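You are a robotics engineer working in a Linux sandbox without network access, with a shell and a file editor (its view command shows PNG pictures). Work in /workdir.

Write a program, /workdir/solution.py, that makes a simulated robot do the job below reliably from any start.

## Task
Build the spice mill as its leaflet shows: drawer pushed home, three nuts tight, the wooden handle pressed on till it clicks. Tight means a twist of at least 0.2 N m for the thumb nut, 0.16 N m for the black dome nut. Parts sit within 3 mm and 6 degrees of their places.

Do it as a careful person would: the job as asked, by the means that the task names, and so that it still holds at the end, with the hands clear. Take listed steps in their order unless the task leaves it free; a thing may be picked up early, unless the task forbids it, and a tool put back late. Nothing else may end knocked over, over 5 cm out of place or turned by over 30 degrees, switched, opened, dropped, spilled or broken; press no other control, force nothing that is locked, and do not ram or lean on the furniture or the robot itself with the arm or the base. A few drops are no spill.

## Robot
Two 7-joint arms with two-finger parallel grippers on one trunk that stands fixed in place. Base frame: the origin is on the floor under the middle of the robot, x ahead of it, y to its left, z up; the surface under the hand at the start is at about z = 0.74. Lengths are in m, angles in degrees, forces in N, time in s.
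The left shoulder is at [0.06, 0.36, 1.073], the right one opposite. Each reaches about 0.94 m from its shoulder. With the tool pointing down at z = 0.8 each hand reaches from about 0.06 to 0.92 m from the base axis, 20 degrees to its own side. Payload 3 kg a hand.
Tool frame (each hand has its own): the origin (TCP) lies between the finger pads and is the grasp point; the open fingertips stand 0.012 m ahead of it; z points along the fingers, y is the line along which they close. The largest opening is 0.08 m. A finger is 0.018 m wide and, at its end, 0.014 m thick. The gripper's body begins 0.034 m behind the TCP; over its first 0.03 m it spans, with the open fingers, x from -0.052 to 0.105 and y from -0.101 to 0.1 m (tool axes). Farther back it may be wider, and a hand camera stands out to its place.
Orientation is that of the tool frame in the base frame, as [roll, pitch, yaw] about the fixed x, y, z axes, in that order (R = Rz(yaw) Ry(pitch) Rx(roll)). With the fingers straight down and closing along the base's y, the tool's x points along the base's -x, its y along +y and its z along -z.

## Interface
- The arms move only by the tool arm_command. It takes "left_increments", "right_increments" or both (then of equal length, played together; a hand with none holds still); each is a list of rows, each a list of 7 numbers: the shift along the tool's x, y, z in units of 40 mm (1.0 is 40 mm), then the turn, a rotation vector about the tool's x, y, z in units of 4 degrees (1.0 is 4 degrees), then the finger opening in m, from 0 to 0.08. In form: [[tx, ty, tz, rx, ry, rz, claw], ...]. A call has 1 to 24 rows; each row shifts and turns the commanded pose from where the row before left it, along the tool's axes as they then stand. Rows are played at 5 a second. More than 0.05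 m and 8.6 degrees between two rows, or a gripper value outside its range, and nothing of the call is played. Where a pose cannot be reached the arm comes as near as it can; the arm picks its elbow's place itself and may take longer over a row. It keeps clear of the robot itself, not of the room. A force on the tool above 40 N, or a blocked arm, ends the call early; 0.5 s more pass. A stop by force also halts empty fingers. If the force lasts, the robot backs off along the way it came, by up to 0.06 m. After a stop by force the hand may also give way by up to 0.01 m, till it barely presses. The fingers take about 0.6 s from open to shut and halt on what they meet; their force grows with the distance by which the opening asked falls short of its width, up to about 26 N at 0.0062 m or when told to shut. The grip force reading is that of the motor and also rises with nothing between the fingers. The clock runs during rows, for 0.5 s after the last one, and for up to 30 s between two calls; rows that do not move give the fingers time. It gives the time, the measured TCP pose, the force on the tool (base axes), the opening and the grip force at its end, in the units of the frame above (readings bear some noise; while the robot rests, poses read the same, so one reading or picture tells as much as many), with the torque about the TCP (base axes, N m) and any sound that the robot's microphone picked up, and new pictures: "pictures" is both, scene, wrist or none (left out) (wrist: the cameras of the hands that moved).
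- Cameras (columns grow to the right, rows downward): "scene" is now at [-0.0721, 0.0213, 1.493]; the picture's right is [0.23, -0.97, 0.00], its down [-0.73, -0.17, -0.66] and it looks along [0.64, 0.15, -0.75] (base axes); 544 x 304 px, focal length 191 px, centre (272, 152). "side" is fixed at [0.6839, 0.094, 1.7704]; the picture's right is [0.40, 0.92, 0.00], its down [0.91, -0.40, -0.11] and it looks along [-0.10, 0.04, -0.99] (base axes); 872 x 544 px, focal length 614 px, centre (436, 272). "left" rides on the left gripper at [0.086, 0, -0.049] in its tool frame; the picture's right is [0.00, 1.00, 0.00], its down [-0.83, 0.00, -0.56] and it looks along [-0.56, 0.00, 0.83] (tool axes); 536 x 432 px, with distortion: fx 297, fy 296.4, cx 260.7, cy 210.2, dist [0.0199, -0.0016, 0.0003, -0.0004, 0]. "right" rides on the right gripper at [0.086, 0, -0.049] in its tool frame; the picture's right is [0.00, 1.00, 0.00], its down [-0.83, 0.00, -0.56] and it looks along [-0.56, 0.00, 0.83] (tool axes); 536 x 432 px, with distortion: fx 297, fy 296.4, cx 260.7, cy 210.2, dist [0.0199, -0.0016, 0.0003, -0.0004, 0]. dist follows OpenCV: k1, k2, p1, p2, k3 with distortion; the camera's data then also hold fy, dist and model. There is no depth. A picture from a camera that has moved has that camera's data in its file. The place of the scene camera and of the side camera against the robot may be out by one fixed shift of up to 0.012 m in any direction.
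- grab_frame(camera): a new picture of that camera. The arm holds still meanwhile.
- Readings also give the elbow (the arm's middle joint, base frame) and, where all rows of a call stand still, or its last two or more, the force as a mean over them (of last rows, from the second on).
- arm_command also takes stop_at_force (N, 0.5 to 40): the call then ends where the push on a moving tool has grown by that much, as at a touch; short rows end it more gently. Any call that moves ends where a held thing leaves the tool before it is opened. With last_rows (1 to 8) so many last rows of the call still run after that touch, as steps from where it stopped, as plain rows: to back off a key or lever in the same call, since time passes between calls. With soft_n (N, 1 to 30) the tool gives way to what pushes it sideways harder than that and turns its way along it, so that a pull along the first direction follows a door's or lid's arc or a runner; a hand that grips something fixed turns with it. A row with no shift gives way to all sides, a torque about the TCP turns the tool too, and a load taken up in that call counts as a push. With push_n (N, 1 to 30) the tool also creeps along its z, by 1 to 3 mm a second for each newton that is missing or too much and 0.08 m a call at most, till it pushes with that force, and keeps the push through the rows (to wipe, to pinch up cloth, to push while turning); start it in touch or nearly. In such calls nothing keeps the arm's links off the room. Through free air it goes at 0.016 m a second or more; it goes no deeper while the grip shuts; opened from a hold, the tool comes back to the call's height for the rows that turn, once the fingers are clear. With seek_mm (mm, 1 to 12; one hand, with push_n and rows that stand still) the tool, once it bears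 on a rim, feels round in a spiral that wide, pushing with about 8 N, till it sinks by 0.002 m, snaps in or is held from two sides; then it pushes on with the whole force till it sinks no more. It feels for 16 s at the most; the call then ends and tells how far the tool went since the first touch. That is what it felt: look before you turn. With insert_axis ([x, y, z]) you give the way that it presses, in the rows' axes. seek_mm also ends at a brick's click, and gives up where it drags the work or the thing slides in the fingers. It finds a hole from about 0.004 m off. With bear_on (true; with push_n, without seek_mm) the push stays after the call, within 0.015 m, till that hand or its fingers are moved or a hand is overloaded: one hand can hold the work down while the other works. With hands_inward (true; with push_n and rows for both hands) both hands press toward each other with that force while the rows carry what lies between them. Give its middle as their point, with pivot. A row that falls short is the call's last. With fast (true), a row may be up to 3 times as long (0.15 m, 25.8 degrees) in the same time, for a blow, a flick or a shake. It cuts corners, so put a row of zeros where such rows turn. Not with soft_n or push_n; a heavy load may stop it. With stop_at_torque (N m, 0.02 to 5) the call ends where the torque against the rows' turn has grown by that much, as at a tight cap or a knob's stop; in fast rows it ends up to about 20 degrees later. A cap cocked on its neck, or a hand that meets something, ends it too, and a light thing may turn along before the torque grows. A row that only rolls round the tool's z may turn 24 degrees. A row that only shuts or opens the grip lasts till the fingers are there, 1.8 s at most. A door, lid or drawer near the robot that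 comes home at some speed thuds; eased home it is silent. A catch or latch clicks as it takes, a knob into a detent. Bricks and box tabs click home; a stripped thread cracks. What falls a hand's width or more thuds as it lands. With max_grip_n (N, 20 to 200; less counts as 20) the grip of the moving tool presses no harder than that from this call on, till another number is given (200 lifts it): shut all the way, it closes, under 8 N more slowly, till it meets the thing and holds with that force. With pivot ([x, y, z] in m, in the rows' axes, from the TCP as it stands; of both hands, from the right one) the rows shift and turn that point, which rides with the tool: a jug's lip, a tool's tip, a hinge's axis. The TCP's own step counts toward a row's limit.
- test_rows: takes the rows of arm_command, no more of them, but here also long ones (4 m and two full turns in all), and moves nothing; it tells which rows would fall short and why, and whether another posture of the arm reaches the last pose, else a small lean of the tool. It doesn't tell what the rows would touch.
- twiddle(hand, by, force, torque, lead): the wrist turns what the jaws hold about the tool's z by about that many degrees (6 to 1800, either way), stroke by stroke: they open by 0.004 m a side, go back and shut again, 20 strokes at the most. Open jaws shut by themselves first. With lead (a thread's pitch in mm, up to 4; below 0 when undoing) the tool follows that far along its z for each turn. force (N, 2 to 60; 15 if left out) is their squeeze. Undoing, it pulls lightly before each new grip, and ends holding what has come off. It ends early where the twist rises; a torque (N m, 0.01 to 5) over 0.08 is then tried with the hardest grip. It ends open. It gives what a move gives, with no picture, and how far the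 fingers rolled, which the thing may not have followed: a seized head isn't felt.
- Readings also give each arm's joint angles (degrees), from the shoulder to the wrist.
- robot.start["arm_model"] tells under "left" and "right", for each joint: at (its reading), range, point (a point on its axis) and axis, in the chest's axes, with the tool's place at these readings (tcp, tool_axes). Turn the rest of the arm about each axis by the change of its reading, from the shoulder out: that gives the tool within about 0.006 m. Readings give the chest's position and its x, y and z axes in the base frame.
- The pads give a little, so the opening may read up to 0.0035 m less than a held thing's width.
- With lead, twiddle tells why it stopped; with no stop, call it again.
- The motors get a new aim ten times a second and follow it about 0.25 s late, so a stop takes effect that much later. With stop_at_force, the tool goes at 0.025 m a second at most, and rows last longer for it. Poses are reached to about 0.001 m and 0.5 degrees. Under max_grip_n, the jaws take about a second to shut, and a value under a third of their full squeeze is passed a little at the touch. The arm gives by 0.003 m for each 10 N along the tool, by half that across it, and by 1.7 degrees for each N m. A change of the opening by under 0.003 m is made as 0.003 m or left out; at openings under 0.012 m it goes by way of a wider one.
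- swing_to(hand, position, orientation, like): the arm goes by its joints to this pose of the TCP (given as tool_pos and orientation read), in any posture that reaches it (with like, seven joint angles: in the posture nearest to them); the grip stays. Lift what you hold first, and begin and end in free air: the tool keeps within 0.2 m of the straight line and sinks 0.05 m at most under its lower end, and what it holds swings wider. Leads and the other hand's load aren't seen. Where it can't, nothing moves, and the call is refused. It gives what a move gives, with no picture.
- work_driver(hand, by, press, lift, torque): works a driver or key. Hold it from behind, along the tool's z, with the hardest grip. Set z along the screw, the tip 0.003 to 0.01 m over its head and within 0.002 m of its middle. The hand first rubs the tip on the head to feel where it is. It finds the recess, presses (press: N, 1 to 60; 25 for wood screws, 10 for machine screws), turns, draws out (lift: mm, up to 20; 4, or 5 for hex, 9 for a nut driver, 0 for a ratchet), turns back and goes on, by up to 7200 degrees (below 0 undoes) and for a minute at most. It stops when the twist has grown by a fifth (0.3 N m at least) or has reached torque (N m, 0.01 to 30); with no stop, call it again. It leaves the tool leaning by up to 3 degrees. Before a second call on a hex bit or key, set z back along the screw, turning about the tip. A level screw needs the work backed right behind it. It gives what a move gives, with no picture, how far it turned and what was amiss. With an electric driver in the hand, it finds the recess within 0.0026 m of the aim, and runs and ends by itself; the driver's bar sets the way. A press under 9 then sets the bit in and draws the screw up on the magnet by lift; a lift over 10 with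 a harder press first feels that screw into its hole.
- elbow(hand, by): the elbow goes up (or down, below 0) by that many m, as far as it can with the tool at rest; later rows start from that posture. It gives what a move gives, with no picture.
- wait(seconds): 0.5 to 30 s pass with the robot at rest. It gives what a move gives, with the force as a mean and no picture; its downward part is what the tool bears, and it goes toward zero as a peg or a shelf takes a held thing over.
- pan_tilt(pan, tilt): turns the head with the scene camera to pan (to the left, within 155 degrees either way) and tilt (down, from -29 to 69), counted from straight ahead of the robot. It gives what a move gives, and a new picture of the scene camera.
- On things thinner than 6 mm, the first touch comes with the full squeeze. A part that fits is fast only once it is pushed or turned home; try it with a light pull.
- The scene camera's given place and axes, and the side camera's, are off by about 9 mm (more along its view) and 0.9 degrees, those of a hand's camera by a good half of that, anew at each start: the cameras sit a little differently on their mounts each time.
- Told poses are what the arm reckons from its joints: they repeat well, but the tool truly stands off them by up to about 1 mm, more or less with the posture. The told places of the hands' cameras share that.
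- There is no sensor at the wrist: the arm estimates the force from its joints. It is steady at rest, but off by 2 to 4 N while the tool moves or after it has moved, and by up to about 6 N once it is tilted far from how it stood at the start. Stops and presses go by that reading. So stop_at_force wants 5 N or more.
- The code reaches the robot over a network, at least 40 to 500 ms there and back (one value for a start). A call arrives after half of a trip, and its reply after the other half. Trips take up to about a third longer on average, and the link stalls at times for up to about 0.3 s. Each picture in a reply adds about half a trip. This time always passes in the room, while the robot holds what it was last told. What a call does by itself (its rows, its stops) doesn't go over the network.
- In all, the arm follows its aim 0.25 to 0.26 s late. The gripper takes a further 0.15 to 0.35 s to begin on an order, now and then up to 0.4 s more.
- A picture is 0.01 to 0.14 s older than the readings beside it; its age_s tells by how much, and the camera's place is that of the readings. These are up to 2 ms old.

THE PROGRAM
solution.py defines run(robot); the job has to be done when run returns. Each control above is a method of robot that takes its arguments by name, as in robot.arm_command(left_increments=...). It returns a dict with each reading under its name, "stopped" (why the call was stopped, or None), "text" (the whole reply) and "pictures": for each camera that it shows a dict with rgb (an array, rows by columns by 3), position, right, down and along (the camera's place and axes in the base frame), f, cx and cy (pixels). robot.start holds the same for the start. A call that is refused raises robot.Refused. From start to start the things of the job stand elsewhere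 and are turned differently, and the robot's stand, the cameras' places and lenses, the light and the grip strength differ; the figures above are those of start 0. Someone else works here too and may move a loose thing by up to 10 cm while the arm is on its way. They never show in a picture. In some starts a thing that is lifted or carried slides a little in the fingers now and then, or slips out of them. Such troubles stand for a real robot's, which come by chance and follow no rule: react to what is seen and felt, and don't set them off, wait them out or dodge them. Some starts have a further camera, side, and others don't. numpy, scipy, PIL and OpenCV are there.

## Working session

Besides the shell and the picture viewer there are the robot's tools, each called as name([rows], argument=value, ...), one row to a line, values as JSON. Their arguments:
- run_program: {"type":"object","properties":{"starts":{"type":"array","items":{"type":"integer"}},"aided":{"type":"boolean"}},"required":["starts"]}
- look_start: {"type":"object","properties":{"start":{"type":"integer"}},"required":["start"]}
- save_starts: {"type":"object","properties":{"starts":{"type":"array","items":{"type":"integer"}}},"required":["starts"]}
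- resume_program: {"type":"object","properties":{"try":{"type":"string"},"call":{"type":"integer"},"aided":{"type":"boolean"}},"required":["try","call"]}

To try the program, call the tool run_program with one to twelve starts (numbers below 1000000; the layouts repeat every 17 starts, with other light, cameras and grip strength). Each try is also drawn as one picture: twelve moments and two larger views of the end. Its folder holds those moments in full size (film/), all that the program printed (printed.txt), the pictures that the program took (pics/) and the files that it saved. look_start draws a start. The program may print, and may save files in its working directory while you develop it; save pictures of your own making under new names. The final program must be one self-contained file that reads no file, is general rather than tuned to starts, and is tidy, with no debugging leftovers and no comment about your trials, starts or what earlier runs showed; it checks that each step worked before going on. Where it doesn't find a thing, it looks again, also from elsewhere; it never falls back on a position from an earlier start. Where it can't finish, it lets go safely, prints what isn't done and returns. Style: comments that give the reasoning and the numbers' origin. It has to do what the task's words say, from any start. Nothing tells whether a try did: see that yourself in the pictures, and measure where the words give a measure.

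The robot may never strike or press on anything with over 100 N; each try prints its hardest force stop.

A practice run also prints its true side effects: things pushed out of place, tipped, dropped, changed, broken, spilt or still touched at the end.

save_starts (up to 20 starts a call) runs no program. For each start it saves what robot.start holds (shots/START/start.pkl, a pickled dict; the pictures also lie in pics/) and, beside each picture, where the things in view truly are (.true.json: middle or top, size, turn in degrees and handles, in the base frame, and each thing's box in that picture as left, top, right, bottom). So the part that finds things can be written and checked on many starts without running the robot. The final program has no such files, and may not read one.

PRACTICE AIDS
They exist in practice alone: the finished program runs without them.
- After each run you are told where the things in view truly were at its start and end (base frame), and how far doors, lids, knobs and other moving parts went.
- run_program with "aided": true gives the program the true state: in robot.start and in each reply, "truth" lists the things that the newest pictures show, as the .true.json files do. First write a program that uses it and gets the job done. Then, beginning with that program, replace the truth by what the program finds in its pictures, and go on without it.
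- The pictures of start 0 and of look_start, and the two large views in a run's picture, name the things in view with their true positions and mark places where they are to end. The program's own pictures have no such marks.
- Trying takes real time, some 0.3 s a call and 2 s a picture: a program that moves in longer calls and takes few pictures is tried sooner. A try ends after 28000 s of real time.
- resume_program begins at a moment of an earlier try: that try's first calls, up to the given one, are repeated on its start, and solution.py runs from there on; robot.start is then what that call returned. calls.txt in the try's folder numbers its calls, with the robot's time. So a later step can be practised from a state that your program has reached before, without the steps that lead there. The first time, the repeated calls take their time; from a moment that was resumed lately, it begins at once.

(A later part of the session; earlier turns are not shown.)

```bash
cd /workdir && cat src/e_view.py src/e_wfit.py src/e_xfind.py
```

```text
# ---------------------------------------------------------------------------
# Pictures.
# ---------------------------------------------------------------------------

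def blur(picture, sigma):
    return cv2.GaussianBlur(picture, (0, 0), sigma)


def sample(picture, pixels, method=cv2.INTER_LINEAR):
    if not pixels.size:
        return np.zeros(pixels.shape[:-1] + picture.shape[2:])
    return cv2.remap(picture, pixels.astype(np.float32), None, method)


def warp(picture, homography, shape, method=cv2.INTER_LINEAR):
    return cv2.warpPerspective(picture, homography, shape[::-1], flags=method | cv2.WARP_INVERSE_MAP)


def likeness(colour, mean, spread):
    """From 0 to 1: how much a colour is that of a material rather than the table's."""
    own, table = (1 / (1 + (((colour - np.float32(m)) / np.float32(s)) ** 2).sum(-1) ** 2 / 25)
                  for m, s in ((mean, spread), BARE))
    return own * own / (own + table)


def doubled(normals):
    x, y = np.moveaxis(normals, -1, 0)
    return np.stack([x * x - y * y, 2 * x * y], -1)


CAMERA = mm(86, 0, -49) @ ry(-34.1) @ rz(90)   # in the tool's frame, as the task gives it
SURVEYED = (0.15, -0.6), (1.05, 0.75)   # corners of what the arms can reach and see


class Grid:
    """Square cells on the table, rows along x and columns along y."""

    def __init__(self, low, high, cell):
        self.low, self.cell = np.array(low, float), cell
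        self.shape = tuple(int(n) for n in np.ceil((np.array(high) - low) / cell))

    def index(self, points):
        cells = np.rint((points[..., :2] - self.low) / self.cell).astype(np.intp)
        return np.clip(cells[..., 0], 0, self.shape[0] - 1), np.clip(cells[..., 1], 0, self.shape[1] - 1)

    def points(self, rows, columns, z=TABLE):
        return np.stack(np.broadcast_arrays(self.low[0] + rows * self.cell, self.low[1] + columns * self.cell, z), -1)


class View:
    """A hand camera's picture, freed of distortion."""

    def __init__(self, picture, arm):
        axes = np.c_[picture["right"], picture["down"], picture["along"]]
        self.arm, self.told = arm, pose(picture["position"], Rotation.from_matrix(axes).as_matrix())
        # The told centre counts from the picture's corner, not from the first pixel's middle.
        self.lens = np.array([[picture["f"], 0, picture["cx"] - 0.5],
                              [0, picture.get("fy", picture["f"]), picture["cy"] - 0.5], [0, 0, 1]])
        rgb = np.asarray(picture["rgb"], np.float32)
        maps = cv2.initUndistortRectifyMap(self.lens, np.array(picture.get("dist", [0] * 5), float), None,
                                           self.lens, rgb.shape[1::-1], cv2.CV_32FC1)
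        self.rgb = np.maximum(cv2.remap(rgb, *maps, cv2.INTER_CUBIC, borderMode=cv2.BORDER_REPLICATE), 0)
        self.clear = cv2.remap(np.ones(rgb.shape[:2], np.uint8), *maps, cv2.INTER_NEAREST)
        for box in fingers(round(arm.opening / MM)).solids:
            corners = self.project(np.array(list(product(*zip(box.low, box.high)))), inv(CAMERA @ arm.mount))
            cv2.fillConvexPoly(self.clear, cv2.convexHull(np.rint(corners).astype(np.int32)), 0)
        self.clear = cv2.erode(self.clear, np.ones((7, 7)), borderValue=0)

    @property
    def pose(self):
        return self.told @ self.arm.mount

    @property
    def eye(self):
        return self.pose[:3, 3]

    @cached_property
    def log(self):
        """Logarithms of the brightness, of red to green and of blue to green."""
        r, g, b = np.log(cv2.split(blur(self.rgb, 0.7) + 4))
        return np.dstack([(r + g + b) / 3, r - g, b - g])

    @cached_property
    def colour(self):
        """The same against the table's, which takes out exposure, colour cast and shade."""
        colour = self.log - np.float32([0, *self.arm.cast])
        wood = norm(colour[..., 1:], axis=2) < 0.07
        colour[..., 0] -= np.median(colour[..., 0][wood] if wood.mean() > 0.02 else colour[..., 0])
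        # Shade is lit by the table, so it is the warmer the darker it is.
        return colour + colour[..., :1] * np.float32([0, 0.14, -0.17])

    @cached_property
    def bare(self):
        """Pixels that have about the table's colour, in light or shade.  Some planks are warmer; paper is cooler."""
        light, red, blue = cv2.split(blur(self.colour, 2))
        return self.clear & (light > -1.5) & (np.hypot(red - 0.012, 0.6 * blue + 0.015) < 0.075 + 0.05 * np.clip(-light, 0, 1))

    @cached_property
    def ridges(self):
        """Edges as vectors of twice their normal's angle, about 1 long for faint and strong ones alike."""
        r, g, b = cv2.split(self.rgb / np.exp(np.float32([self.arm.cast[0], 0, self.arm.cast[1]])))
        light, xx, yy, xy = blur((r + g + b) / 3, 0.9), 0, 0, 0
        # Grain and shadows change the brightness alone, so a change of colour counts for more.
        for channel, least in (light, 0.015), (blur(r - g, 1.3), 0.003), (blur(b - g, 1.3), 0.005):
            dx, dy = (cv2.Sobel(channel, -1, a, 1 - a, scale=1 / 8) for a in (1, 0))
            noise = 2 * np.median(dx * dx + dy * dy) + (least * light) ** 2
            xx, yy, xy = xx + dx * dx / noise, yy + dy * dy / noise, xy + dx * dy / noise
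        return np.dstack([xx - yy, 2 * xy]) / (1.5 * blur(xx + yy, 2) + 3)[..., None]

    @cached_property
    def pattern(self):
        """Light and dark at half size, with the same contrast wherever there is any."""
        light = blur(self.log[..., 0], 1.5)[::2, ::2]
        light -= blur(light, 4)
        return light / np.sqrt(blur(light ** 2, 4) + 0.02 ** 2) * self.clear[::2, ::2]

    def shows(self, points):
        return sample(self.clear, self.project(points)[None], cv2.INTER_NEAREST)[0] > 0

    def project(self, points, into=None):
        p = apply(inv(self.pose) if into is None else into, points) @ self.lens.T
        return p[..., :2] / np.maximum(p[..., 2:], 1e-3)

    def plane(self, grid, z):
        """The homography from a grid's columns and rows at a height to the pixels."""
        return self.lens @ inv(self.pose)[:3] @ [[0, grid.cell, grid.low[0]], [grid.cell, 0, grid.low[1]], [0, 0, z], [0, 0, 1]]

    def from_above(self, picture, grid, z=TABLE, method=cv2.INTER_LINEAR):
        """The picture as it falls on a level plane."""
        return warp(picture, self.plane(grid, z), grid.shape, method)


def calibrate(arm, views):
    """Finds how the camera sits on the hand: only then does the table's grain coincide in all views."""
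    arm.cast = np.median([view.log[..., 1:] for view in views], (0, 1, 2))
    for cell, sigma in (6, 5), (4, 2.5), (2, 1), (2, 0.7):
        grid = Grid(*SURVEYED, cell * MM)
        light = [view.colour[..., 0] for view in views]
        grain = [np.tanh((blur(each, sigma) - blur(each, 3 * sigma)) / 0.15) for each in light]
        seen = np.array([view.from_above(cv2.erode(view.bare, np.ones((9, 9))), grid) for view in views], "f")
        seen *= seen.sum(0) > 1

        def misfit(mount):
            arm.mount = mount
            maps = np.array([view.from_above(each, grid) for view, each in zip(views, grain)])
            return seen * (maps - (seen * maps).sum(0) / np.maximum(seen.sum(0), 1))

        for _ in range(4):
            mount, steps = arm.mount, np.diag([0.5, 0.5, 0.5, 1.5, 1.5, 1.5]) * sigma * MM
            error = misfit(mount)
            # Patches that disagree are things of the table's colour standing on it.
            unrest = blur((error ** 2).sum(0), 3) / (blur(seen.sum(0), 3) + 1e-6)
            weight = (seen / (1 + (unrest / np.median(unrest[seen.any(0)])) ** 2))[seen > 0]
            slopes = np.array([(misfit(mount @ twist(d)) - misfit(mount @ twist(-d)))[seen > 0] / 2 for d in steps])
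            change = np.linalg.solve(slopes * weight @ slopes.T + 1e-6 * np.eye(6), -slopes * weight @ error[seen > 0])
            arm.mount = mount @ twist(change @ steps)
# ---------------------------------------------------------------------------
# Measuring: a thing's pose is changed until its edges lie on the pictures'.
# ---------------------------------------------------------------------------

def hidden(points, eye, things):
    """Which of the points the things hide from the eye."""
    covered = np.zeros(len(points), bool)
    for thing in things:
        p, e = np.split(apply(inv(thing.pose), np.vstack([points, eye])), [-1])
        way = unit(e - p) + 1e-9
        a, b = (thing.shape.low - p) / way, (thing.shape.high - p) / way
        enter, leave = np.maximum(np.minimum(a, b).max(1), 0.8 * MM), np.maximum(a, b).min(1)
        k = (enter < leave) & ~covered
        if k.any():
            depth = enter[k, None] + (leave - enter)[k, None] * np.linspace(0, 1, 32) ** 1.5
            covered[k] = (thing.shape.distance(p[k, None] + depth[..., None] * way[k, None], 0.1 * MM) < -0.03 * MM).any(1)
    return covered


def edges_toward(thing, eye):
    """The thing's sharp edges and the rims of its curved faces: points, and steps along them."""
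    curved = thing.shape.curved
    sight = unit(apply(inv(thing.pose), eye[None]) - curved[:, :3])
    along = np.cross(sight, curved[:, 3:])
    rim = np.abs((sight * curved[:, 3:]).sum(1)) < np.radians(3) * norm(along, axis=1)
    rows = np.vstack([thing.shape.edges, np.c_[curved[rim, :3], unit(along[rim])]])
    return np.c_[apply(thing.pose, rows[:, :3]), rows[:, 3:] @ thing.pose[:3, :3].T * thing.shape.step]


def skin_toward(thing, eye):
    """Points of the faces that are turned to the eye, and their colours' numbers."""
    skin = thing.shape.skin
    points = apply(thing.pose, skin[:, :3])
    facing = (unit(eye - points) * (skin[:, 3:6] @ thing.pose[:3, :3].T)).sum(1) > 0.4
    facing &= skin[:, 6] < len(COLOURS)
    return points[facing], skin[facing, 6].astype(int)


class Outline:
    """The edges of some things that a view should show."""

    def __init__(self, things, view, others):
        rows = np.vstack([edges_toward(thing, view.eye) for thing in things])
        rows = rows[view.shows(rows[:, :3])]
        rows = rows[~hidden(rows[:, :3], view.eye, [*things, *others])]
        along = view.project(rows[:, :3] + rows[:, 3:]) - view.project(rows[:, :3])
        self.view, self.points, self.normals = view, rows[:, :3], unit(along[:, ::-1] * [1, -1])
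        self.weights = np.minimum(norm(along, axis=1), 4)   # the pixels that each point stands for

    def strength(self, pixels, k=slice(None)):
        return (sample(self.view.ridges, pixels, cv2.INTER_CUBIC) * doubled(self.normals[k])).sum(-1)

    def support(self, changes):
        """The length of edge in the picture that each change of pose would explain."""
        every = 1 + len(self.points) // 150
        k = slice(None, None, every)
        return every * np.clip(self.strength(self.view.project(apply(changes, self.points[k])), k), 0, 1) @ self.weights[k]

    def offsets(self, pixels, reach):
        """How far along each normal the picture's edge lies, and how clear it is."""
        steps = np.arange(-reach, reach + 0.1, 0.25)[:, None]
        strength = self.strength(pixels + steps[..., None] * self.normals)
        best = np.argmax(strength * np.exp(-0.5 * (steps / reach) ** 2), 0)
        peak = np.take_along_axis(strength, best[None], 0)[0]
        return steps[best, 0], np.clip(peak - 0.15, 0, 0.7) * (np.abs(steps[best, 0]) < reach)


SCATTER = np.vstack([np.zeros(6), np.random.default_rng(0).normal(size=(299, 6))])


def fit(things, views, doubt, others=(), frame=None):
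    """Moves the things as one onto their edges.  `doubt` is how far off they may be along and
    about the axes, in mm and degrees: those of `frame`, or else level ones through their middle."""
    frame = shift(*things[0].middle) if frame is None else frame
    scale = np.r_[np.multiply(doubt[:3], MM), np.radians(doubt[3:])]
    poses, x = [thing.pose for thing in things], np.zeros(6)

    def change(x):
        return frame @ twist(x * scale) @ inv(frame)

    def outlines():
        for thing, T in zip(things, poses):
            thing.pose = change(x) @ T
        return [each for each in (Outline(things, view, others) for view in views) if len(each.points)], inv(change(x))

    seen, undo = outlines()
    if not seen:
        return
    length = sum(each.weights.sum() for each in seen)
    for breadth in 1, 0.4, 0.15:
        trials = x + breadth * SCATTER
        merit = sum(each.support(change(trials) @ undo) for each in seen) / length - 0.004 * (trials ** 2).sum(1)
        x = trials[np.argmax(merit)]
    seen, undo = outlines()
    for reach in 3, 2.5, 2, 1.5, 1.5:
        normal, pull = np.eye(6), -x
        nudged = change(x + np.vstack([np.zeros(6), 0.01 * np.eye(6)])) @ undo
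        for each in seen:
            pixels = each.view.project(apply(nudged, each.points))
            slopes = ((pixels[1:] - pixels[0]) * each.normals).sum(-1) / 0.01
            offset, clarity = each.offsets(pixels[0], reach)
            # About ten pixels of an edge make one measurement that is good to a pixel.
            weight = each.weights * clarity / 5 / (1 + (2 * offset / reach) ** 2)
            normal, pull = normal + slopes * weight @ slopes.T, pull + slopes * weight @ offset
        x = x + np.linalg.solve(normal, pull)
    for thing, T in zip(things, poses):
        thing.pose = change(x) @ T
    first = things[0]
    if tilt_of(first.pose) < 8 and first.middle[2] - first.shape.middle[2] < TABLE + 2.5 * MM and len(things) == 1:
        # What is all but flat on the table is flat.
        first.pose = shift(*first.middle[:2], TABLE) @ rz(yaw_of(first.pose)) @ shift(*-first.shape.middle[:2])


CONVINCING = 0.2   # parts score 0.3 to 0.8; knots, shadows and print stay under this


def evidence(thing, views, others=()):
    """From 0 to 1: how well the views bear out the thing's edges and each of its colours."""
    edge, length, alike, count = 0, 0, np.zeros(len(COLOURS)), np.zeros(len(COLOURS))
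    for view in views:
        outline = Outline([thing], view, others)
        edge, length = edge + outline.support(np.eye(4)[None])[0], length + outline.weights.sum()
        points, colours = skin_toward(thing, view.eye)
        seen = view.shows(points) & ~hidden(points, view.eye, [thing, *others])
        means, spreads = np.array(list(COLOURS.values()))[colours[seen]].swapaxes(0, 1)
        np.add.at(alike, colours[seen], likeness(sample(view.colour, view.project(points[seen])[None])[0], means, spreads))
        np.add.at(count, colours[seen], 1)
    weight = np.minimum(count, 30)   # a small knob tells as much as a long wall
    return edge / (length + 30) * (weight @ (alike / np.maximum(count, 1))) / (weight.sum() + 1)


def openness(case, views):
    """Votes that the case's +x is its open end.  The opening shows the grey floor between walnut
    walls; the closed end is as red in the middle as at its sides."""
    wall = np.array(list(product([72], (-38, -10, 10, 38), (18, 24, 30)))) * MM
    votes = 0
    for view, end in product(views, (1, -1)):
        points = apply(case.pose, wall * [end, 1, 1])
        facing = end * unit(view.eye - points.mean(0)) @ case.pose[:3, 0]
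        if facing > 0.25 and view.shows(points).all():
            red = np.median(sample(blur(view.colour, 1), view.project(points)[None])[0, :, 1].reshape(4, 3), 1)
            votes += end * facing * np.sign(red[[0, 3]].mean() - red[1:3].mean() - 0.2)
    return votes
# ---------------------------------------------------------------------------
# Finding.  The views are laid over each other on level planes; a thing's edges
# and colours coincide only on the plane at their own height.
# ---------------------------------------------------------------------------

def remembered(method):
    """Keeps a method's results for as long as its object lives."""
    @wraps(method)
    def recall(self, *key):
        memory = vars(self).setdefault(method.__name__ + "_memory", {})
        if key not in memory:
            memory[key] = method(self, *key)
        return memory[key]
    return recall


def some(rows, number):
    return np.random.default_rng(0).permutation(rows)[:number]


def disc(radius):
    return (np.hypot(*np.ogrid[-int(radius):int(radius) + 1, -int(radius):int(radius) + 1]) <= radius).astype(np.uint8)


def heights(things, grid):
    """How far the things rise above the table in each cell."""
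    top = np.zeros(grid.shape, np.float32)
    for thing in things:
        points = apply(thing.pose, thing.shape.dust)
        np.maximum.at(top, grid.index(points), (points[:, 2] - TABLE).astype(np.float32))
    return top


def overlap(a, b, depth=2 * MM):
    """Whether two things cannot both be where they are thought to be."""
    if norm(a.middle - b.middle) > a.shape.radius + b.shape.radius:
        return False
    small, large = sorted((a, b), key=lambda thing: thing.shape.radius)
    points = apply(inv(large.pose) @ small.pose, small.shape.skin[:, :3])
    return (large.shape.distance(points, MM) < -depth).mean() > 0.05


def nearest_views(views, thing, number=5):
    views = [view for view in views if view.shows(thing.middle[None])[0]]
    return sorted(views, key=lambda view: norm(view.eye - thing.middle))[:number]


def template(kind, rest):
    """What shows of a part from above: its edges, its colours and a ring of table round it."""
    thing, eye = Thing(kind, rest), np.array([0, 0, 5.0])
    edges, (skin, colours) = edges_toward(thing, eye), skin_toward(thing, eye)
    edges = edges[(np.abs(unit(edges[:, 3:])[:, 2]) < 0.5) & ~hidden(edges[:, :3], eye, [thing])]
    skin = np.c_[skin, colours][~hidden(skin, eye, [thing])]
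    ring = np.mgrid[-0.1:0.1:4 * MM, -0.1:0.1:4 * MM, :1].reshape(3, -1).T
    gap = norm(ring[:, None, :2] - apply(rest, kind.shape.skin[:, :3])[:, :2], axis=2).min(1)
    return (some(edges, 80), np.vstack([some(skin[skin[:, 3] == n], 24) for n in set(colours)]),
            some(ring[(gap > 7 * MM) & (gap < 16 * MM)], 32))


class Finder:
    LEVEL, WAYS, RIM = 4 * MM, 8, 56   # between planes; edge directions; cells round the grid

    def __init__(self, views, low, high):
        self.views, self.grid = views, Grid(low, high, 2 * MM)
        self.bare = self.total([view.bare for view in views], 0) > 0.25 * self.count(0)

    @remembered
    def marks(self, view, feature):
        """Where a view shows a material, or an edge whose normal has a certain direction on the table."""
        if feature in COLOURS:
            marks = likeness(view.colour, *COLOURS[feature])
        else:
            angle = 2 * np.radians(yaw_of(view.pose) - feature * 180 / self.WAYS)
            marks = np.clip(view.ridges @ np.float32([np.cos(angle), np.sin(angle)]), 0, 1)
        return (255 * marks * view.clear).astype(np.uint8)

    def total(self, pictures, level):
        return sum(view.from_above(picture, self.grid, TABLE + level * self.LEVEL).astype(np.float32)
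                   for view, picture in zip(self.views, pictures))

    @remembered
    def count(self, level):
        return self.total([view.clear for view in self.views], level) + 0.5

    @remembered
    def layer(self, level, feature):
        mean = self.total([self.marks(view, feature) for view in self.views], level) / self.count(level)
        return np.pad(mean.astype(np.uint16), self.RIM)

    def agreement(self, points, features, layer):
        """For each cell, the mean of the features at these points round it."""
        rows, columns = self.grid.shape
        total = np.zeros(self.grid.shape, np.uint16)
        cells = np.rint(points / [self.grid.cell, self.grid.cell, self.LEVEL]).astype(int) + [self.RIM, self.RIM, 0]
        for (i, j, level), feature in zip(cells, features):
            total += layer(level, feature)[i:i + rows, j:j + columns]
        return total.astype(np.float32) / (255 * len(points))

    def guesses(self, kind, rest, covered):
        """The likeliest poses of a part in one way of lying, each with its merit and the bareness round it."""
        edges, skin, ring = template(kind, rest)
        bare = np.pad(255 * np.uint16(self.bare | cv2.dilate(covered, disc(7))), self.RIM)
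        period = 360 if 1 < tilt_of(rest) < 179 else kind.period or 1
        best, best_yaw, best_alone = np.zeros((3, *self.grid.shape), np.float32)
        for yaw in np.arange(0, period, np.degrees(4 * MM / kind.shape.radius)):
            T, ways = rz(yaw), np.degrees(np.arctan2(edges[:, 4], edges[:, 3])) + yaw + 90
            # What looks like a part on the leaflet, the wall or another thing has no bare table round it.
            alone = np.clip(3 * self.agreement(apply(T, ring), ring, lambda *_: bare) - 1.25, 0.1, 1)
            merit = (alone * self.agreement(apply(T, edges[:, :3]), np.rint(ways * self.WAYS / 180) % self.WAYS, self.layer)
                     * self.agreement(apply(T, skin[:, :3]), [list(COLOURS)[int(n)] for n in skin[:, 3]], self.layer))
            better = merit > best
            best[better], best_yaw[better], best_alone[better] = merit[better], yaw, alone[better]
        best[cv2.dilate(covered, disc(2)) > 0] = 0
        for _ in range(16):
            i, j = np.unravel_index(np.argmax(best), best.shape)
            yield best[i, j], best_alone[i, j], Thing(kind, shift(*self.grid.points(i, j)) @ rz(best_yaw[i, j]) @ rest)
            cv2.circle(best, (int(j), int(i)), 6, 0, -1)

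    def find(self, kind, taken):
        """The candidate that the views bear out best and that is none of the things taken, or None."""
        covered = np.uint8(heights(taken, self.grid) > 0)
        guesses = sorted((guess for rest in kind.rests for guess in self.guesses(kind, rest, covered)), key=lambda g: -g[0])
        guesses = [(alone * evidence(thing, nearest_views(self.views, thing, 3), taken), alone, thing)
                   for merit, alone, thing in guesses[:24]
                   if merit > 0.4 * guesses[0][0] and not any(overlap(thing, other, 4 * MM) for other in taken)]
        best, found = CONVINCING, None
        for _, alone, thing in sorted(guesses, key=lambda guess: -guess[0])[:3 + len(kind.rests)]:
            views = nearest_views(self.views, thing)
            fit([thing], views, kind.doubt, taken)
            merit = alone * evidence(thing, views, taken)
            if merit > best and not any(overlap(thing, other) for other in taken):
                best, found = merit, thing
        return found
```

```bash
cd /workdir && cat src/f_arm.py src/g_room.py
```

```text
# ---------------------------------------------------------------------------
# The arms.  Link lengths and joint ranges are those of robot.start["arm_model"].
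# ---------------------------------------------------------------------------

UPPER_ARM = np.array([0.0825, 0, 0.316])
FOREARM = np.array([-0.0825, 0, 0.384])
WRIST, HAND = 0.088, 0.207
JOINT_RANGE = np.array([[-164, 164], [-99, 99], [-164, 164], [6, 174], [-164, 164], [-33, 179], [-209, 119]])

# Balls (x, y, z, radius in mm) that cover the links, by the frame they ride on.
BALLS = {
    0: [(0, 0, 130, 65), (0, 0, 210, 65)],
    1: [(-82, 0, -60, 65), (0, -55, 0, 62), (0, 55, 0, 62)],
    2: [(-82, 0, 90, 62), (-82, 0, 170, 62)],
    3: [(0, 55, -160, 48), (0, 85, -110, 35), (0, 90, -60, 38), (0, 80, 0, 55)],
    4: [(0, 0, 0, 58), (-88, 0, -25, 55), (-88, 0, 25, 52)],
    5: [(0, 0, -135, 50), (0, -58, -120, 36), (0, 58, -120, 36)],
}
HAND_BALLS = np.array([(0, -55, -65, 55), (0, 55, -65, 55), (80, 0, -50, 35), (0, 0, -10, 35)]) * MM
COMPASS = unit(np.array([d for d in product((-1, 0, 1), (-1, 0, 1), (-1, 0)) if any(d)]))

# The gripper, from the task's figures and the hand cameras' view of the fingers.
PALM = Shape([Box((-28, 28), (-102, 102), (-100, -34)), Box((-52, -28), (-22, 22), (-100, -55)),
              Box((28, 68), (-12, 12), (-62, -34)), Box((68, 107), (-18, 18), (-72, -32))], step=6)
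PALM_POINTS = np.vstack([PALM.skin[:, :3], PALM.edges[::2, :3]])
FINGER = [((-9, 9), (0, 14), (-6, 12)), ((-10, 10), (7, 21), (-15, -6)),
          ((-10, 10), (12, 27), (-24, -15)), ((-10, 10), (18, 33), (-34, -24))]


@lru_cache(None)
def fingers(opening):
    """The shape of both fingers at an opening in whole mm."""
    return Shape([Box(x, sorted(side * (opening / 2 + np.array(y))), z)
                  for x, y, z in FINGER for side in (-1, 1)], step=5)


def finger_points(opening):
    return fingers(round(opening / MM)).edges[:, :3]


def placed(balls, frame):
    centres = apply(frame, balls[:, :3])
    return np.concatenate([centres, np.broadcast_to(balls[:, 3:], centres[..., :1].shape)], -1)


class Arm:
    def __init__(self, robot, side):
        self.robot, self.side, self.reading = robot, side, robot.start
        self.outward = 1 if side == "left" else -1
        # The left arm counts its odd joints the other way round.
        self.signs = np.where(np.arange(7) % 2, 1, -self.outward)
        self.tool, self.claw = self.read_tool, self.opening
        self.shoulder = np.zeros(3)
        self.shoulder = self.tool[:3, 3] - self.frames(self.joints)[-1][:3, 3]
        self.park = shift(0.3, 0.36 * self.outward, 1.15) @ DOWN
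        self.park_joints = min(self.postures(self.park), key=self.strain)
        self.mount, self.cast = np.eye(4), None   # the camera's true place against its told one, and its colour cast
        self.cameras = []                         # its told places against the tool's
        self.load = self.grasp = None             # the thing held, and how
        self.exit = None                          # the opening and the pose by which to leave a tight place
        self.heard = False

    @property
    def read_tool(self):
        rotation = Rotation.from_euler("xyz", self.reading[self.side + "_orientation"], degrees=True)
        return pose(self.reading[self.side + "_tool_pos"], rotation.as_matrix())

    @property
    def joints(self):
        return np.array(self.reading[self.side + "_joint angles"])

    @property
    def opening(self):
        return self.reading[self.side + "_gripper_width"]

    def frames(self, joints):
        """Upper arm, elbow before and after its joint, wrist likewise, and tool."""
        q = joints * self.signs
        frames = [shift(*self.shoulder) @ rz(q[..., 0]) @ ry(q[..., 1])]
        frames.append(frames[-1] @ rz(q[..., 2]) @ shift(*UPPER_ARM))
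        frames.append(frames[-1] @ ry(q[..., 3]))
        frames.append(frames[-1] @ shift(*FOREARM) @ rz(q[..., 4]))
        frames.append(frames[-1] @ ry(q[..., 5]))
        frames.append(frames[-1] @ shift(-WRIST) @ rz(q[..., 6]) @ shift(z=HAND))
        return frames

    def balls(self, joints):
        frames = self.frames(joints)
        return np.concatenate([placed(np.array(balls) * MM, frames[k]) for k, balls in BALLS.items()], -2)

    def bulk(self, joints):
        return np.concatenate([self.balls(joints), placed(HAND_BALLS, self.frames(joints)[-1])], -2)

    def postures(self, tool):
        """All postures that reach a pose, in closed form for each angle of the last joint."""
        q7 = np.arange(*JOINT_RANGE[6], 2.0) * self.signs[6]
        wrist = tool @ shift(z=-HAND) @ rz(-q7) @ shift(WRIST)
        reach = np.einsum("nji,nj->ni", wrist[:, :3, :3], wrist[:, :3, 3] - self.shoulder)
        a, b = norm(UPPER_ARM), norm(FOREARM)
        with np.errstate(invalid="ignore"):
            q4 = np.degrees(np.arccos(((reach ** 2).sum(1) - a * a - b * b) / (2 * a * b))
                            + np.arctan2(*UPPER_ARM[::2]) - np.arctan2(*FOREARM[::2]))
            along = (ry(-q4)[:, :3, :3] @ UPPER_ARM + FOREARM)[:, 2]
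            half = np.degrees(np.arccos(along / np.hypot(reach[:, 0], reach[:, 2])))
        found = []
        for bend, flip in product((1, -1), repeat=2):
            q6 = np.degrees(np.arctan2(-reach[:, 0], reach[:, 2])) + bend * half
            x, y, _ = np.einsum("nij,nj->in", ry(q6)[:, :3, :3], reach)
            q5 = 180 - np.degrees(np.arctan2(y, x))
            R = wrist @ ry(-q6) @ rz(-q5) @ ry(-q4)
            q123 = np.degrees([np.arctan2(flip * R[:, 1, 2], flip * R[:, 0, 2]),
                               flip * np.arccos(np.clip(R[:, 2, 2], -1, 1)),
                               np.arctan2(flip * R[:, 2, 1], -flip * R[:, 2, 0])])
            found.append(np.c_[q123.T, q4, q5, q6, q7] * self.signs)
        middle = JOINT_RANGE.mean(1)
        q = middle + wrap(np.vstack(found) - middle)
        # Rows need some play at each joint; at 26 degrees the elbow is straight.
        return q[(self.play(q) > 6).all(1) & (q[:, 3] > 42)]

    def follow(self, joints, tool):
        """For each of these postures the nearest that reaches the pose; NaN where none is near."""
        postures = np.vstack([self.postures(tool), np.full(7, 1e3)])
        nearest = postures[norm(joints[..., None, :] - postures, axis=-1).argmin(-1)]
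        return np.where(np.abs(nearest - joints).max(-1, keepdims=True) < 60, nearest, np.nan)

    @staticmethod
    def play(joints):
        return np.minimum(joints - JOINT_RANGE[:, 0], JOINT_RANGE[:, 1] - joints)

    def strain(self, joints):
        """Small for an upright elbow that is well bent, and joints far from their ends."""
        ease = ((joints[..., [0, 2, 4]] / [90, 45, 140]) ** 2).sum(-1)
        cramp = (np.maximum(0, 1 - self.play(joints) / 25) ** 2).sum(-1)
        return ease + 2 * cramp + np.maximum(0, (70 - joints[..., 3]) / 20) ** 2

    def call(self, control, **arguments):
        try:
            self.reading = getattr(self.robot, control)(**arguments)
        except self.robot.Refused as refusal:
            raise Trouble(f"the {self.side} arm refused: {refusal}") from None
        self.tool = self.read_tool
        self.heard |= any(word in str(self.reading.get("heard")) for word in ("snap", "click"))
        if self.load and self.opening < self.grasp.width / 2:
            name, self.load = self.load.name, None
            raise Trouble(f"the {name} slipped out of the fingers")
        return self.reading["stopped"]

    def swing(self, joints, tool):
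        angles = Rotation.from_matrix(tool[:3, :3]).as_euler("xyz", degrees=True)
        if self.call("swing_to", hand=self.side, position=tool[:3, 3].tolist(), orientation=angles.tolist(), like=joints.tolist()):
            raise Trouble(f"the {self.side} arm's swing ended early: {self.reading['stopped']}")

    def rows(self, poses, **options):
        """Plays the steps from pose to pose; returns why they stopped, if they did."""
        steps = [inv(a) @ b for a, b in zip(poses, poses[1:])]
        rows = [[*(s[:3, 3] / 0.04).tolist(), *(np.degrees(rotvec(s)) / 4).tolist(), self.claw] for s in steps]
        for first in range(0, len(rows), 24):
            if self.call("arm_command", **{self.side + "_increments": rows[first:first + 24]}, **options):
                return self.reading["stopped"]
        if apart(self.tool, poses[-1]) < 1.5 * MM:   # steps are truer than the reading, which is noisy
            self.tool = poses[-1]
        return None

    def line(self, goal, step=12 * MM, **options):
        return self.rows([self.tool, *steps_to(self.tool, goal, step), goal], **options)

    def move(self, goal, step=12 * MM):
        """A straight move through free air."""
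        if self.line(goal, step) or apart(self.tool, goal) > 8 * MM:
            raise Trouble(f"the {self.side} arm fell short of its aim: {self.reading['stopped']}")

    def feel(self, goal, step=2 * MM, force=6):
        """A slow move that ends at a touch; returns how far short of the goal it ended."""
        self.line(goal, step, stop_at_force=force)
        return apart(self.tool, goal)

    def grip(self, opening):
        if abs(opening - self.claw) > MM or abs(opening - self.opening) > 3 * MM:
            self.claw = float(np.clip(opening, 0, 0.08))
            self.rows([self.tool] * 2)
        return self.opening

    def leave(self):
        """Backs out of a tight place, letting go of all but a load."""
        if self.exit:
            (opening, goal), self.exit = self.exit, None
            if not self.load:
                self.grip(opening)
            self.move(goal)

    def look(self):
        """A picture.  The camera's told place is steadier than the tool's, so it gives the tool's too."""
        view = View(self.robot.grab_frame(camera=self.side)["pictures"][self.side], self)
        offset = inv(self.read_tool @ CAMERA) @ view.told
        self.cameras.append(np.r_[offset[:3, 3], rotvec(offset)])
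        self.tool = view.told @ inv(CAMERA @ twist(np.mean(self.cameras, 0)))
        return view
# ---------------------------------------------------------------------------
# The room, as a map of heights above the table.
# ---------------------------------------------------------------------------

GRID = Grid(*SURVEYED, 2 * MM)
CEILING = 0.27   # nothing on the table is taller; the hands start above this


def depths(view, views):
    """For each pixel the depth at which its pattern matches that of two or more neighbouring views, else 0."""
    near = sorted(views, key=lambda other: apart(other.pose, view.pose) + 0.3 * norm(other.pose[:3, 2] - view.pose[:3, 2]))[1:6]
    best, found, half = np.ones_like(view.pattern), np.zeros_like(view.pattern), np.diag([0.5, 0.5, 1])
    for nearness in np.linspace(1 / 0.16, 1 / 0.6, 80):
        total = 0
        for other in near:
            T = inv(other.pose) @ view.pose
            homography = half @ other.lens @ (T[:3, :3] + np.outer(T[:3, 3], [0, 0, nearness])) @ inv(half @ view.lens)
            total = total + warp(other.pattern, homography, best.shape)
        match = blur(total * view.pattern, 5)
        found[match > best], best = 1 / nearness, np.maximum(match, best)
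    return cv2.resize(cv2.erode(found, disc(4)), view.clear.shape[::-1], interpolation=cv2.INTER_NEAREST)


def scenery(views, things):
    """Where the table is, and the heights of all that is no part of the kit.
    The air is free wherever a camera saw through it, to the bare table or to a matched pattern."""
    known = cv2.dilate(np.uint8(heights(things, GRID) > 0), disc(10))
    bare, seen = (sum(view.from_above(getattr(view, mask), GRID).astype(int) for view in views) for mask in ("bare", "clear"))
    # Patches of the table's colour on other things are small, and so are knots and the gaps between planks.
    table = np.uint8(bare > 0.5 * seen) | known
    for change, radius in (cv2.MORPH_OPEN, 4), (cv2.MORPH_CLOSE, 6), (cv2.MORPH_OPEN, 12):
        table = cv2.morphologyEx(table, change, disc(radius))
    labels = cv2.connectedComponents(table)[1]
    table = np.uint8(labels == np.bincount(labels[labels > 0]).argmax())
    top, points = np.full(GRID.shape, CEILING, np.float32), GRID.points(*np.indices(GRID.shape))
    for view in views:
        on_table = warp(table, inv(view.plane(GRID, TABLE)), view.clear.shape)
        free = depths(view, views) - 6 * MM if (view.clear > on_table).mean() > 0.2 else np.zeros(on_table.shape, "f")
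        free = np.where(on_table, np.float32(cv2.erode(view.bare, disc(2))), free * view.clear)
        depth = np.float32((points - view.eye) @ view.pose[:3, 2])
        for z in np.arange(0, CEILING, 0.01):
            limit = view.from_above(free, GRID, TABLE + z, cv2.INTER_NEAREST)
            top[(limit > np.abs(depth + z * view.pose[2, 2])) & (top > z)] = z
    top[(table > 0) & (top < 0.05)] = 0
    top = cv2.dilate(top * (1 - known), disc(1)) * (1 - known)
    top[:int(np.median(table.argmax(0))) + 12] = 0   # between the robot and the table
    top[:, table.sum(0) < 0.1 / GRID.cell] = 2       # beside the table there may be a wall
    return table > 0, top


class Way:
    """How an arm gets to work: it swings to `hover`, arriving in the posture `joints`, and goes on straight to `tool`."""

    def __init__(self, arm, joints, hover, tool, opening, cost):
        self.arm, self.joints, self.hover, self.tool, self.opening, self.cost = arm, joints, hover, tool, opening, cost


def cheapest(ways):
    return min(filter(None, ways), key=lambda way: way.cost, default=None)


class Relief:
    """Tests of what stays clear of the room and of the other arm.  Margins are in mm."""

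    def __init__(self, top, arms, luck):
        top[0, np.abs(GRID.points(0, np.arange(GRID.shape[1]))[:, 1]) < 0.2] = 0.4   # the trunk
        self.top, self.luck = top, luck
        self.rivals = {arm: other.bulk(other.park_joints) for arm, other in (arms, arms[::-1])}

    @remembered
    def grown(self, margin):
        return cv2.dilate(self.top, disc(margin * MM / GRID.cell + 0.5))

    def clears(self, points, beside, above):
        return (points[..., 2] - TABLE - above * MM > self.grown(beside)[GRID.index(points)]).all(-1)

    def clears_arm(self, arm, joints, hand=True):
        balls = arm.balls(np.nan_to_num(joints))
        skin = (balls[..., None, :3] + balls[..., None, 3:] * COMPASS).reshape(len(joints), -1, 3)
        own, rival = (arm.bulk(np.nan_to_num(joints)) if hand else balls)[:, :, None], self.rivals[arm]
        gap = norm(own[..., :3] - rival[:, :3], axis=-1) - own[..., 3] - rival[:, 3]
        return np.isfinite(joints).all(1) & self.clears(skin, 20, 10) & (gap > 15 * MM).all((1, 2))

    def tightness(self, poses, opening):
        """A cost for how close the hand comes to things along the poses."""
        path = np.array([poses[0]] + [between(a, b, share) for a, b in zip(poses, poses[1:]) for share in (0.33, 0.67, 1)])
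        tips, palm = (apply(path, points).reshape(-1, 3) for points in (finger_points(opening), PALM_POINTS))
        if not (self.clears(tips, 2, 0.3) and self.clears(palm, 4, 2.5)):
            return np.inf
        return np.dot([1.5, 1.5, 0.5], [not self.clears(*test) for test in ((tips, 6, 0.3), (palm, 10, 3), (palm, 20, 3))])

    def way(self, arm, poses, opening, cost=0.0, tool=None, hand=True):
        """The easiest way for an arm along the poses, or None.  It works at the last one, or else at `tool`."""
        cost += self.tightness(poses, opening)
        joints = arm.postures(poses[0]) if cost < np.inf else []
        if not len(joints):
            return None
        far = ((joints - arm.joints) ** 2).sum(1) / 250 ** 2
        best = np.argsort(arm.strain(joints) + far)[:24]
        track = joints = joints[best]
        strain = np.zeros(len(joints))
        for T in poses:
            track = arm.follow(track, T)
            strain = np.where(self.clears_arm(arm, track, hand), np.maximum(strain, arm.strain(track)), np.inf)
            if strain.min() == np.inf:
                return None
        k = np.argmin(strain + far[best])
        return Way(arm, joints[k], poses[0], poses[-1] if tool is None else tool, opening, cost + strain[k] + far[best][k] + self.luck())

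    def swings(self, arm, a, b, body, wary):
        """Whether the swing between two postures is clear.  Unless wary, it may leave a place tighter than the margins."""
        path = np.linspace(a, b, 50)
        if not self.clears_arm(arm, path[0 if wary else 8:]).all():
            return False
        tools = arm.frames(path)[-1]
        at = tools[:, :3, 3]
        # swing_to refuses to stray by 0.2 m from the straight line or to sink by 0.05 m.
        return (norm(at - np.linspace(at[0], at[-1], 50), axis=1).max() < 0.17 and at[:, 2].min() > at[[0, -1], 2].min() - 0.04
                and self.clears(apply(tools, body), *((14, 12) if wary else (3, 3))).all())

    def route(self, arm, joints, goal, body):
        """The lowest clear way to a posture: a pose to rise to, and the postures and poses to swing through."""
        starts, ends = [(arm.joints, arm.tool)], [(joints, goal)]
        for stops, z in product((starts, ends), (0.025, 0.025, 0.03, 0.04, 0.05, 0.06)):
            q, T = stops[-1]
            stops.append((arm.follow(q, shift(z=z) @ T), shift(z=z) @ T))
        ends[1:] = [(q, T) for q, T in ends[1:] if self.swings(arm, joints, q, body, False)]
        for wary in True, False:
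            for (a, start), (b, end) in sorted(product(starts, ends), key=lambda pair: pair[0][1][2, 3] + pair[1][1][2, 3]):
                if self.swings(arm, a, b, body, wary):
                    return start, [(b, end), (joints, goal)]
            for z, x, y, heading in product((1.03, 1.15), (0.45, 0.3), (0.15, 0.36, -0.05), (0, 90, -90, 180)):
                stop = shift(x, y * arm.outward, z) @ rz(heading) @ DOWN
                q = min(arm.postures(stop), key=lambda q: arm.strain(q) + norm(q - (arm.joints + joints) / 2) / 100, default=None)
                start = q is not None and next((T for a, T in starts if self.swings(arm, a, q, body, wary)), False)
                end = start is not False and next(((b, T) for b, T in ends if self.swings(arm, b, q, body, wary)), False)
                if end:
                    return start, [(q, stop), end, (joints, goal)]
        raise Trouble(f"the {arm.side} arm finds no clear way")
```

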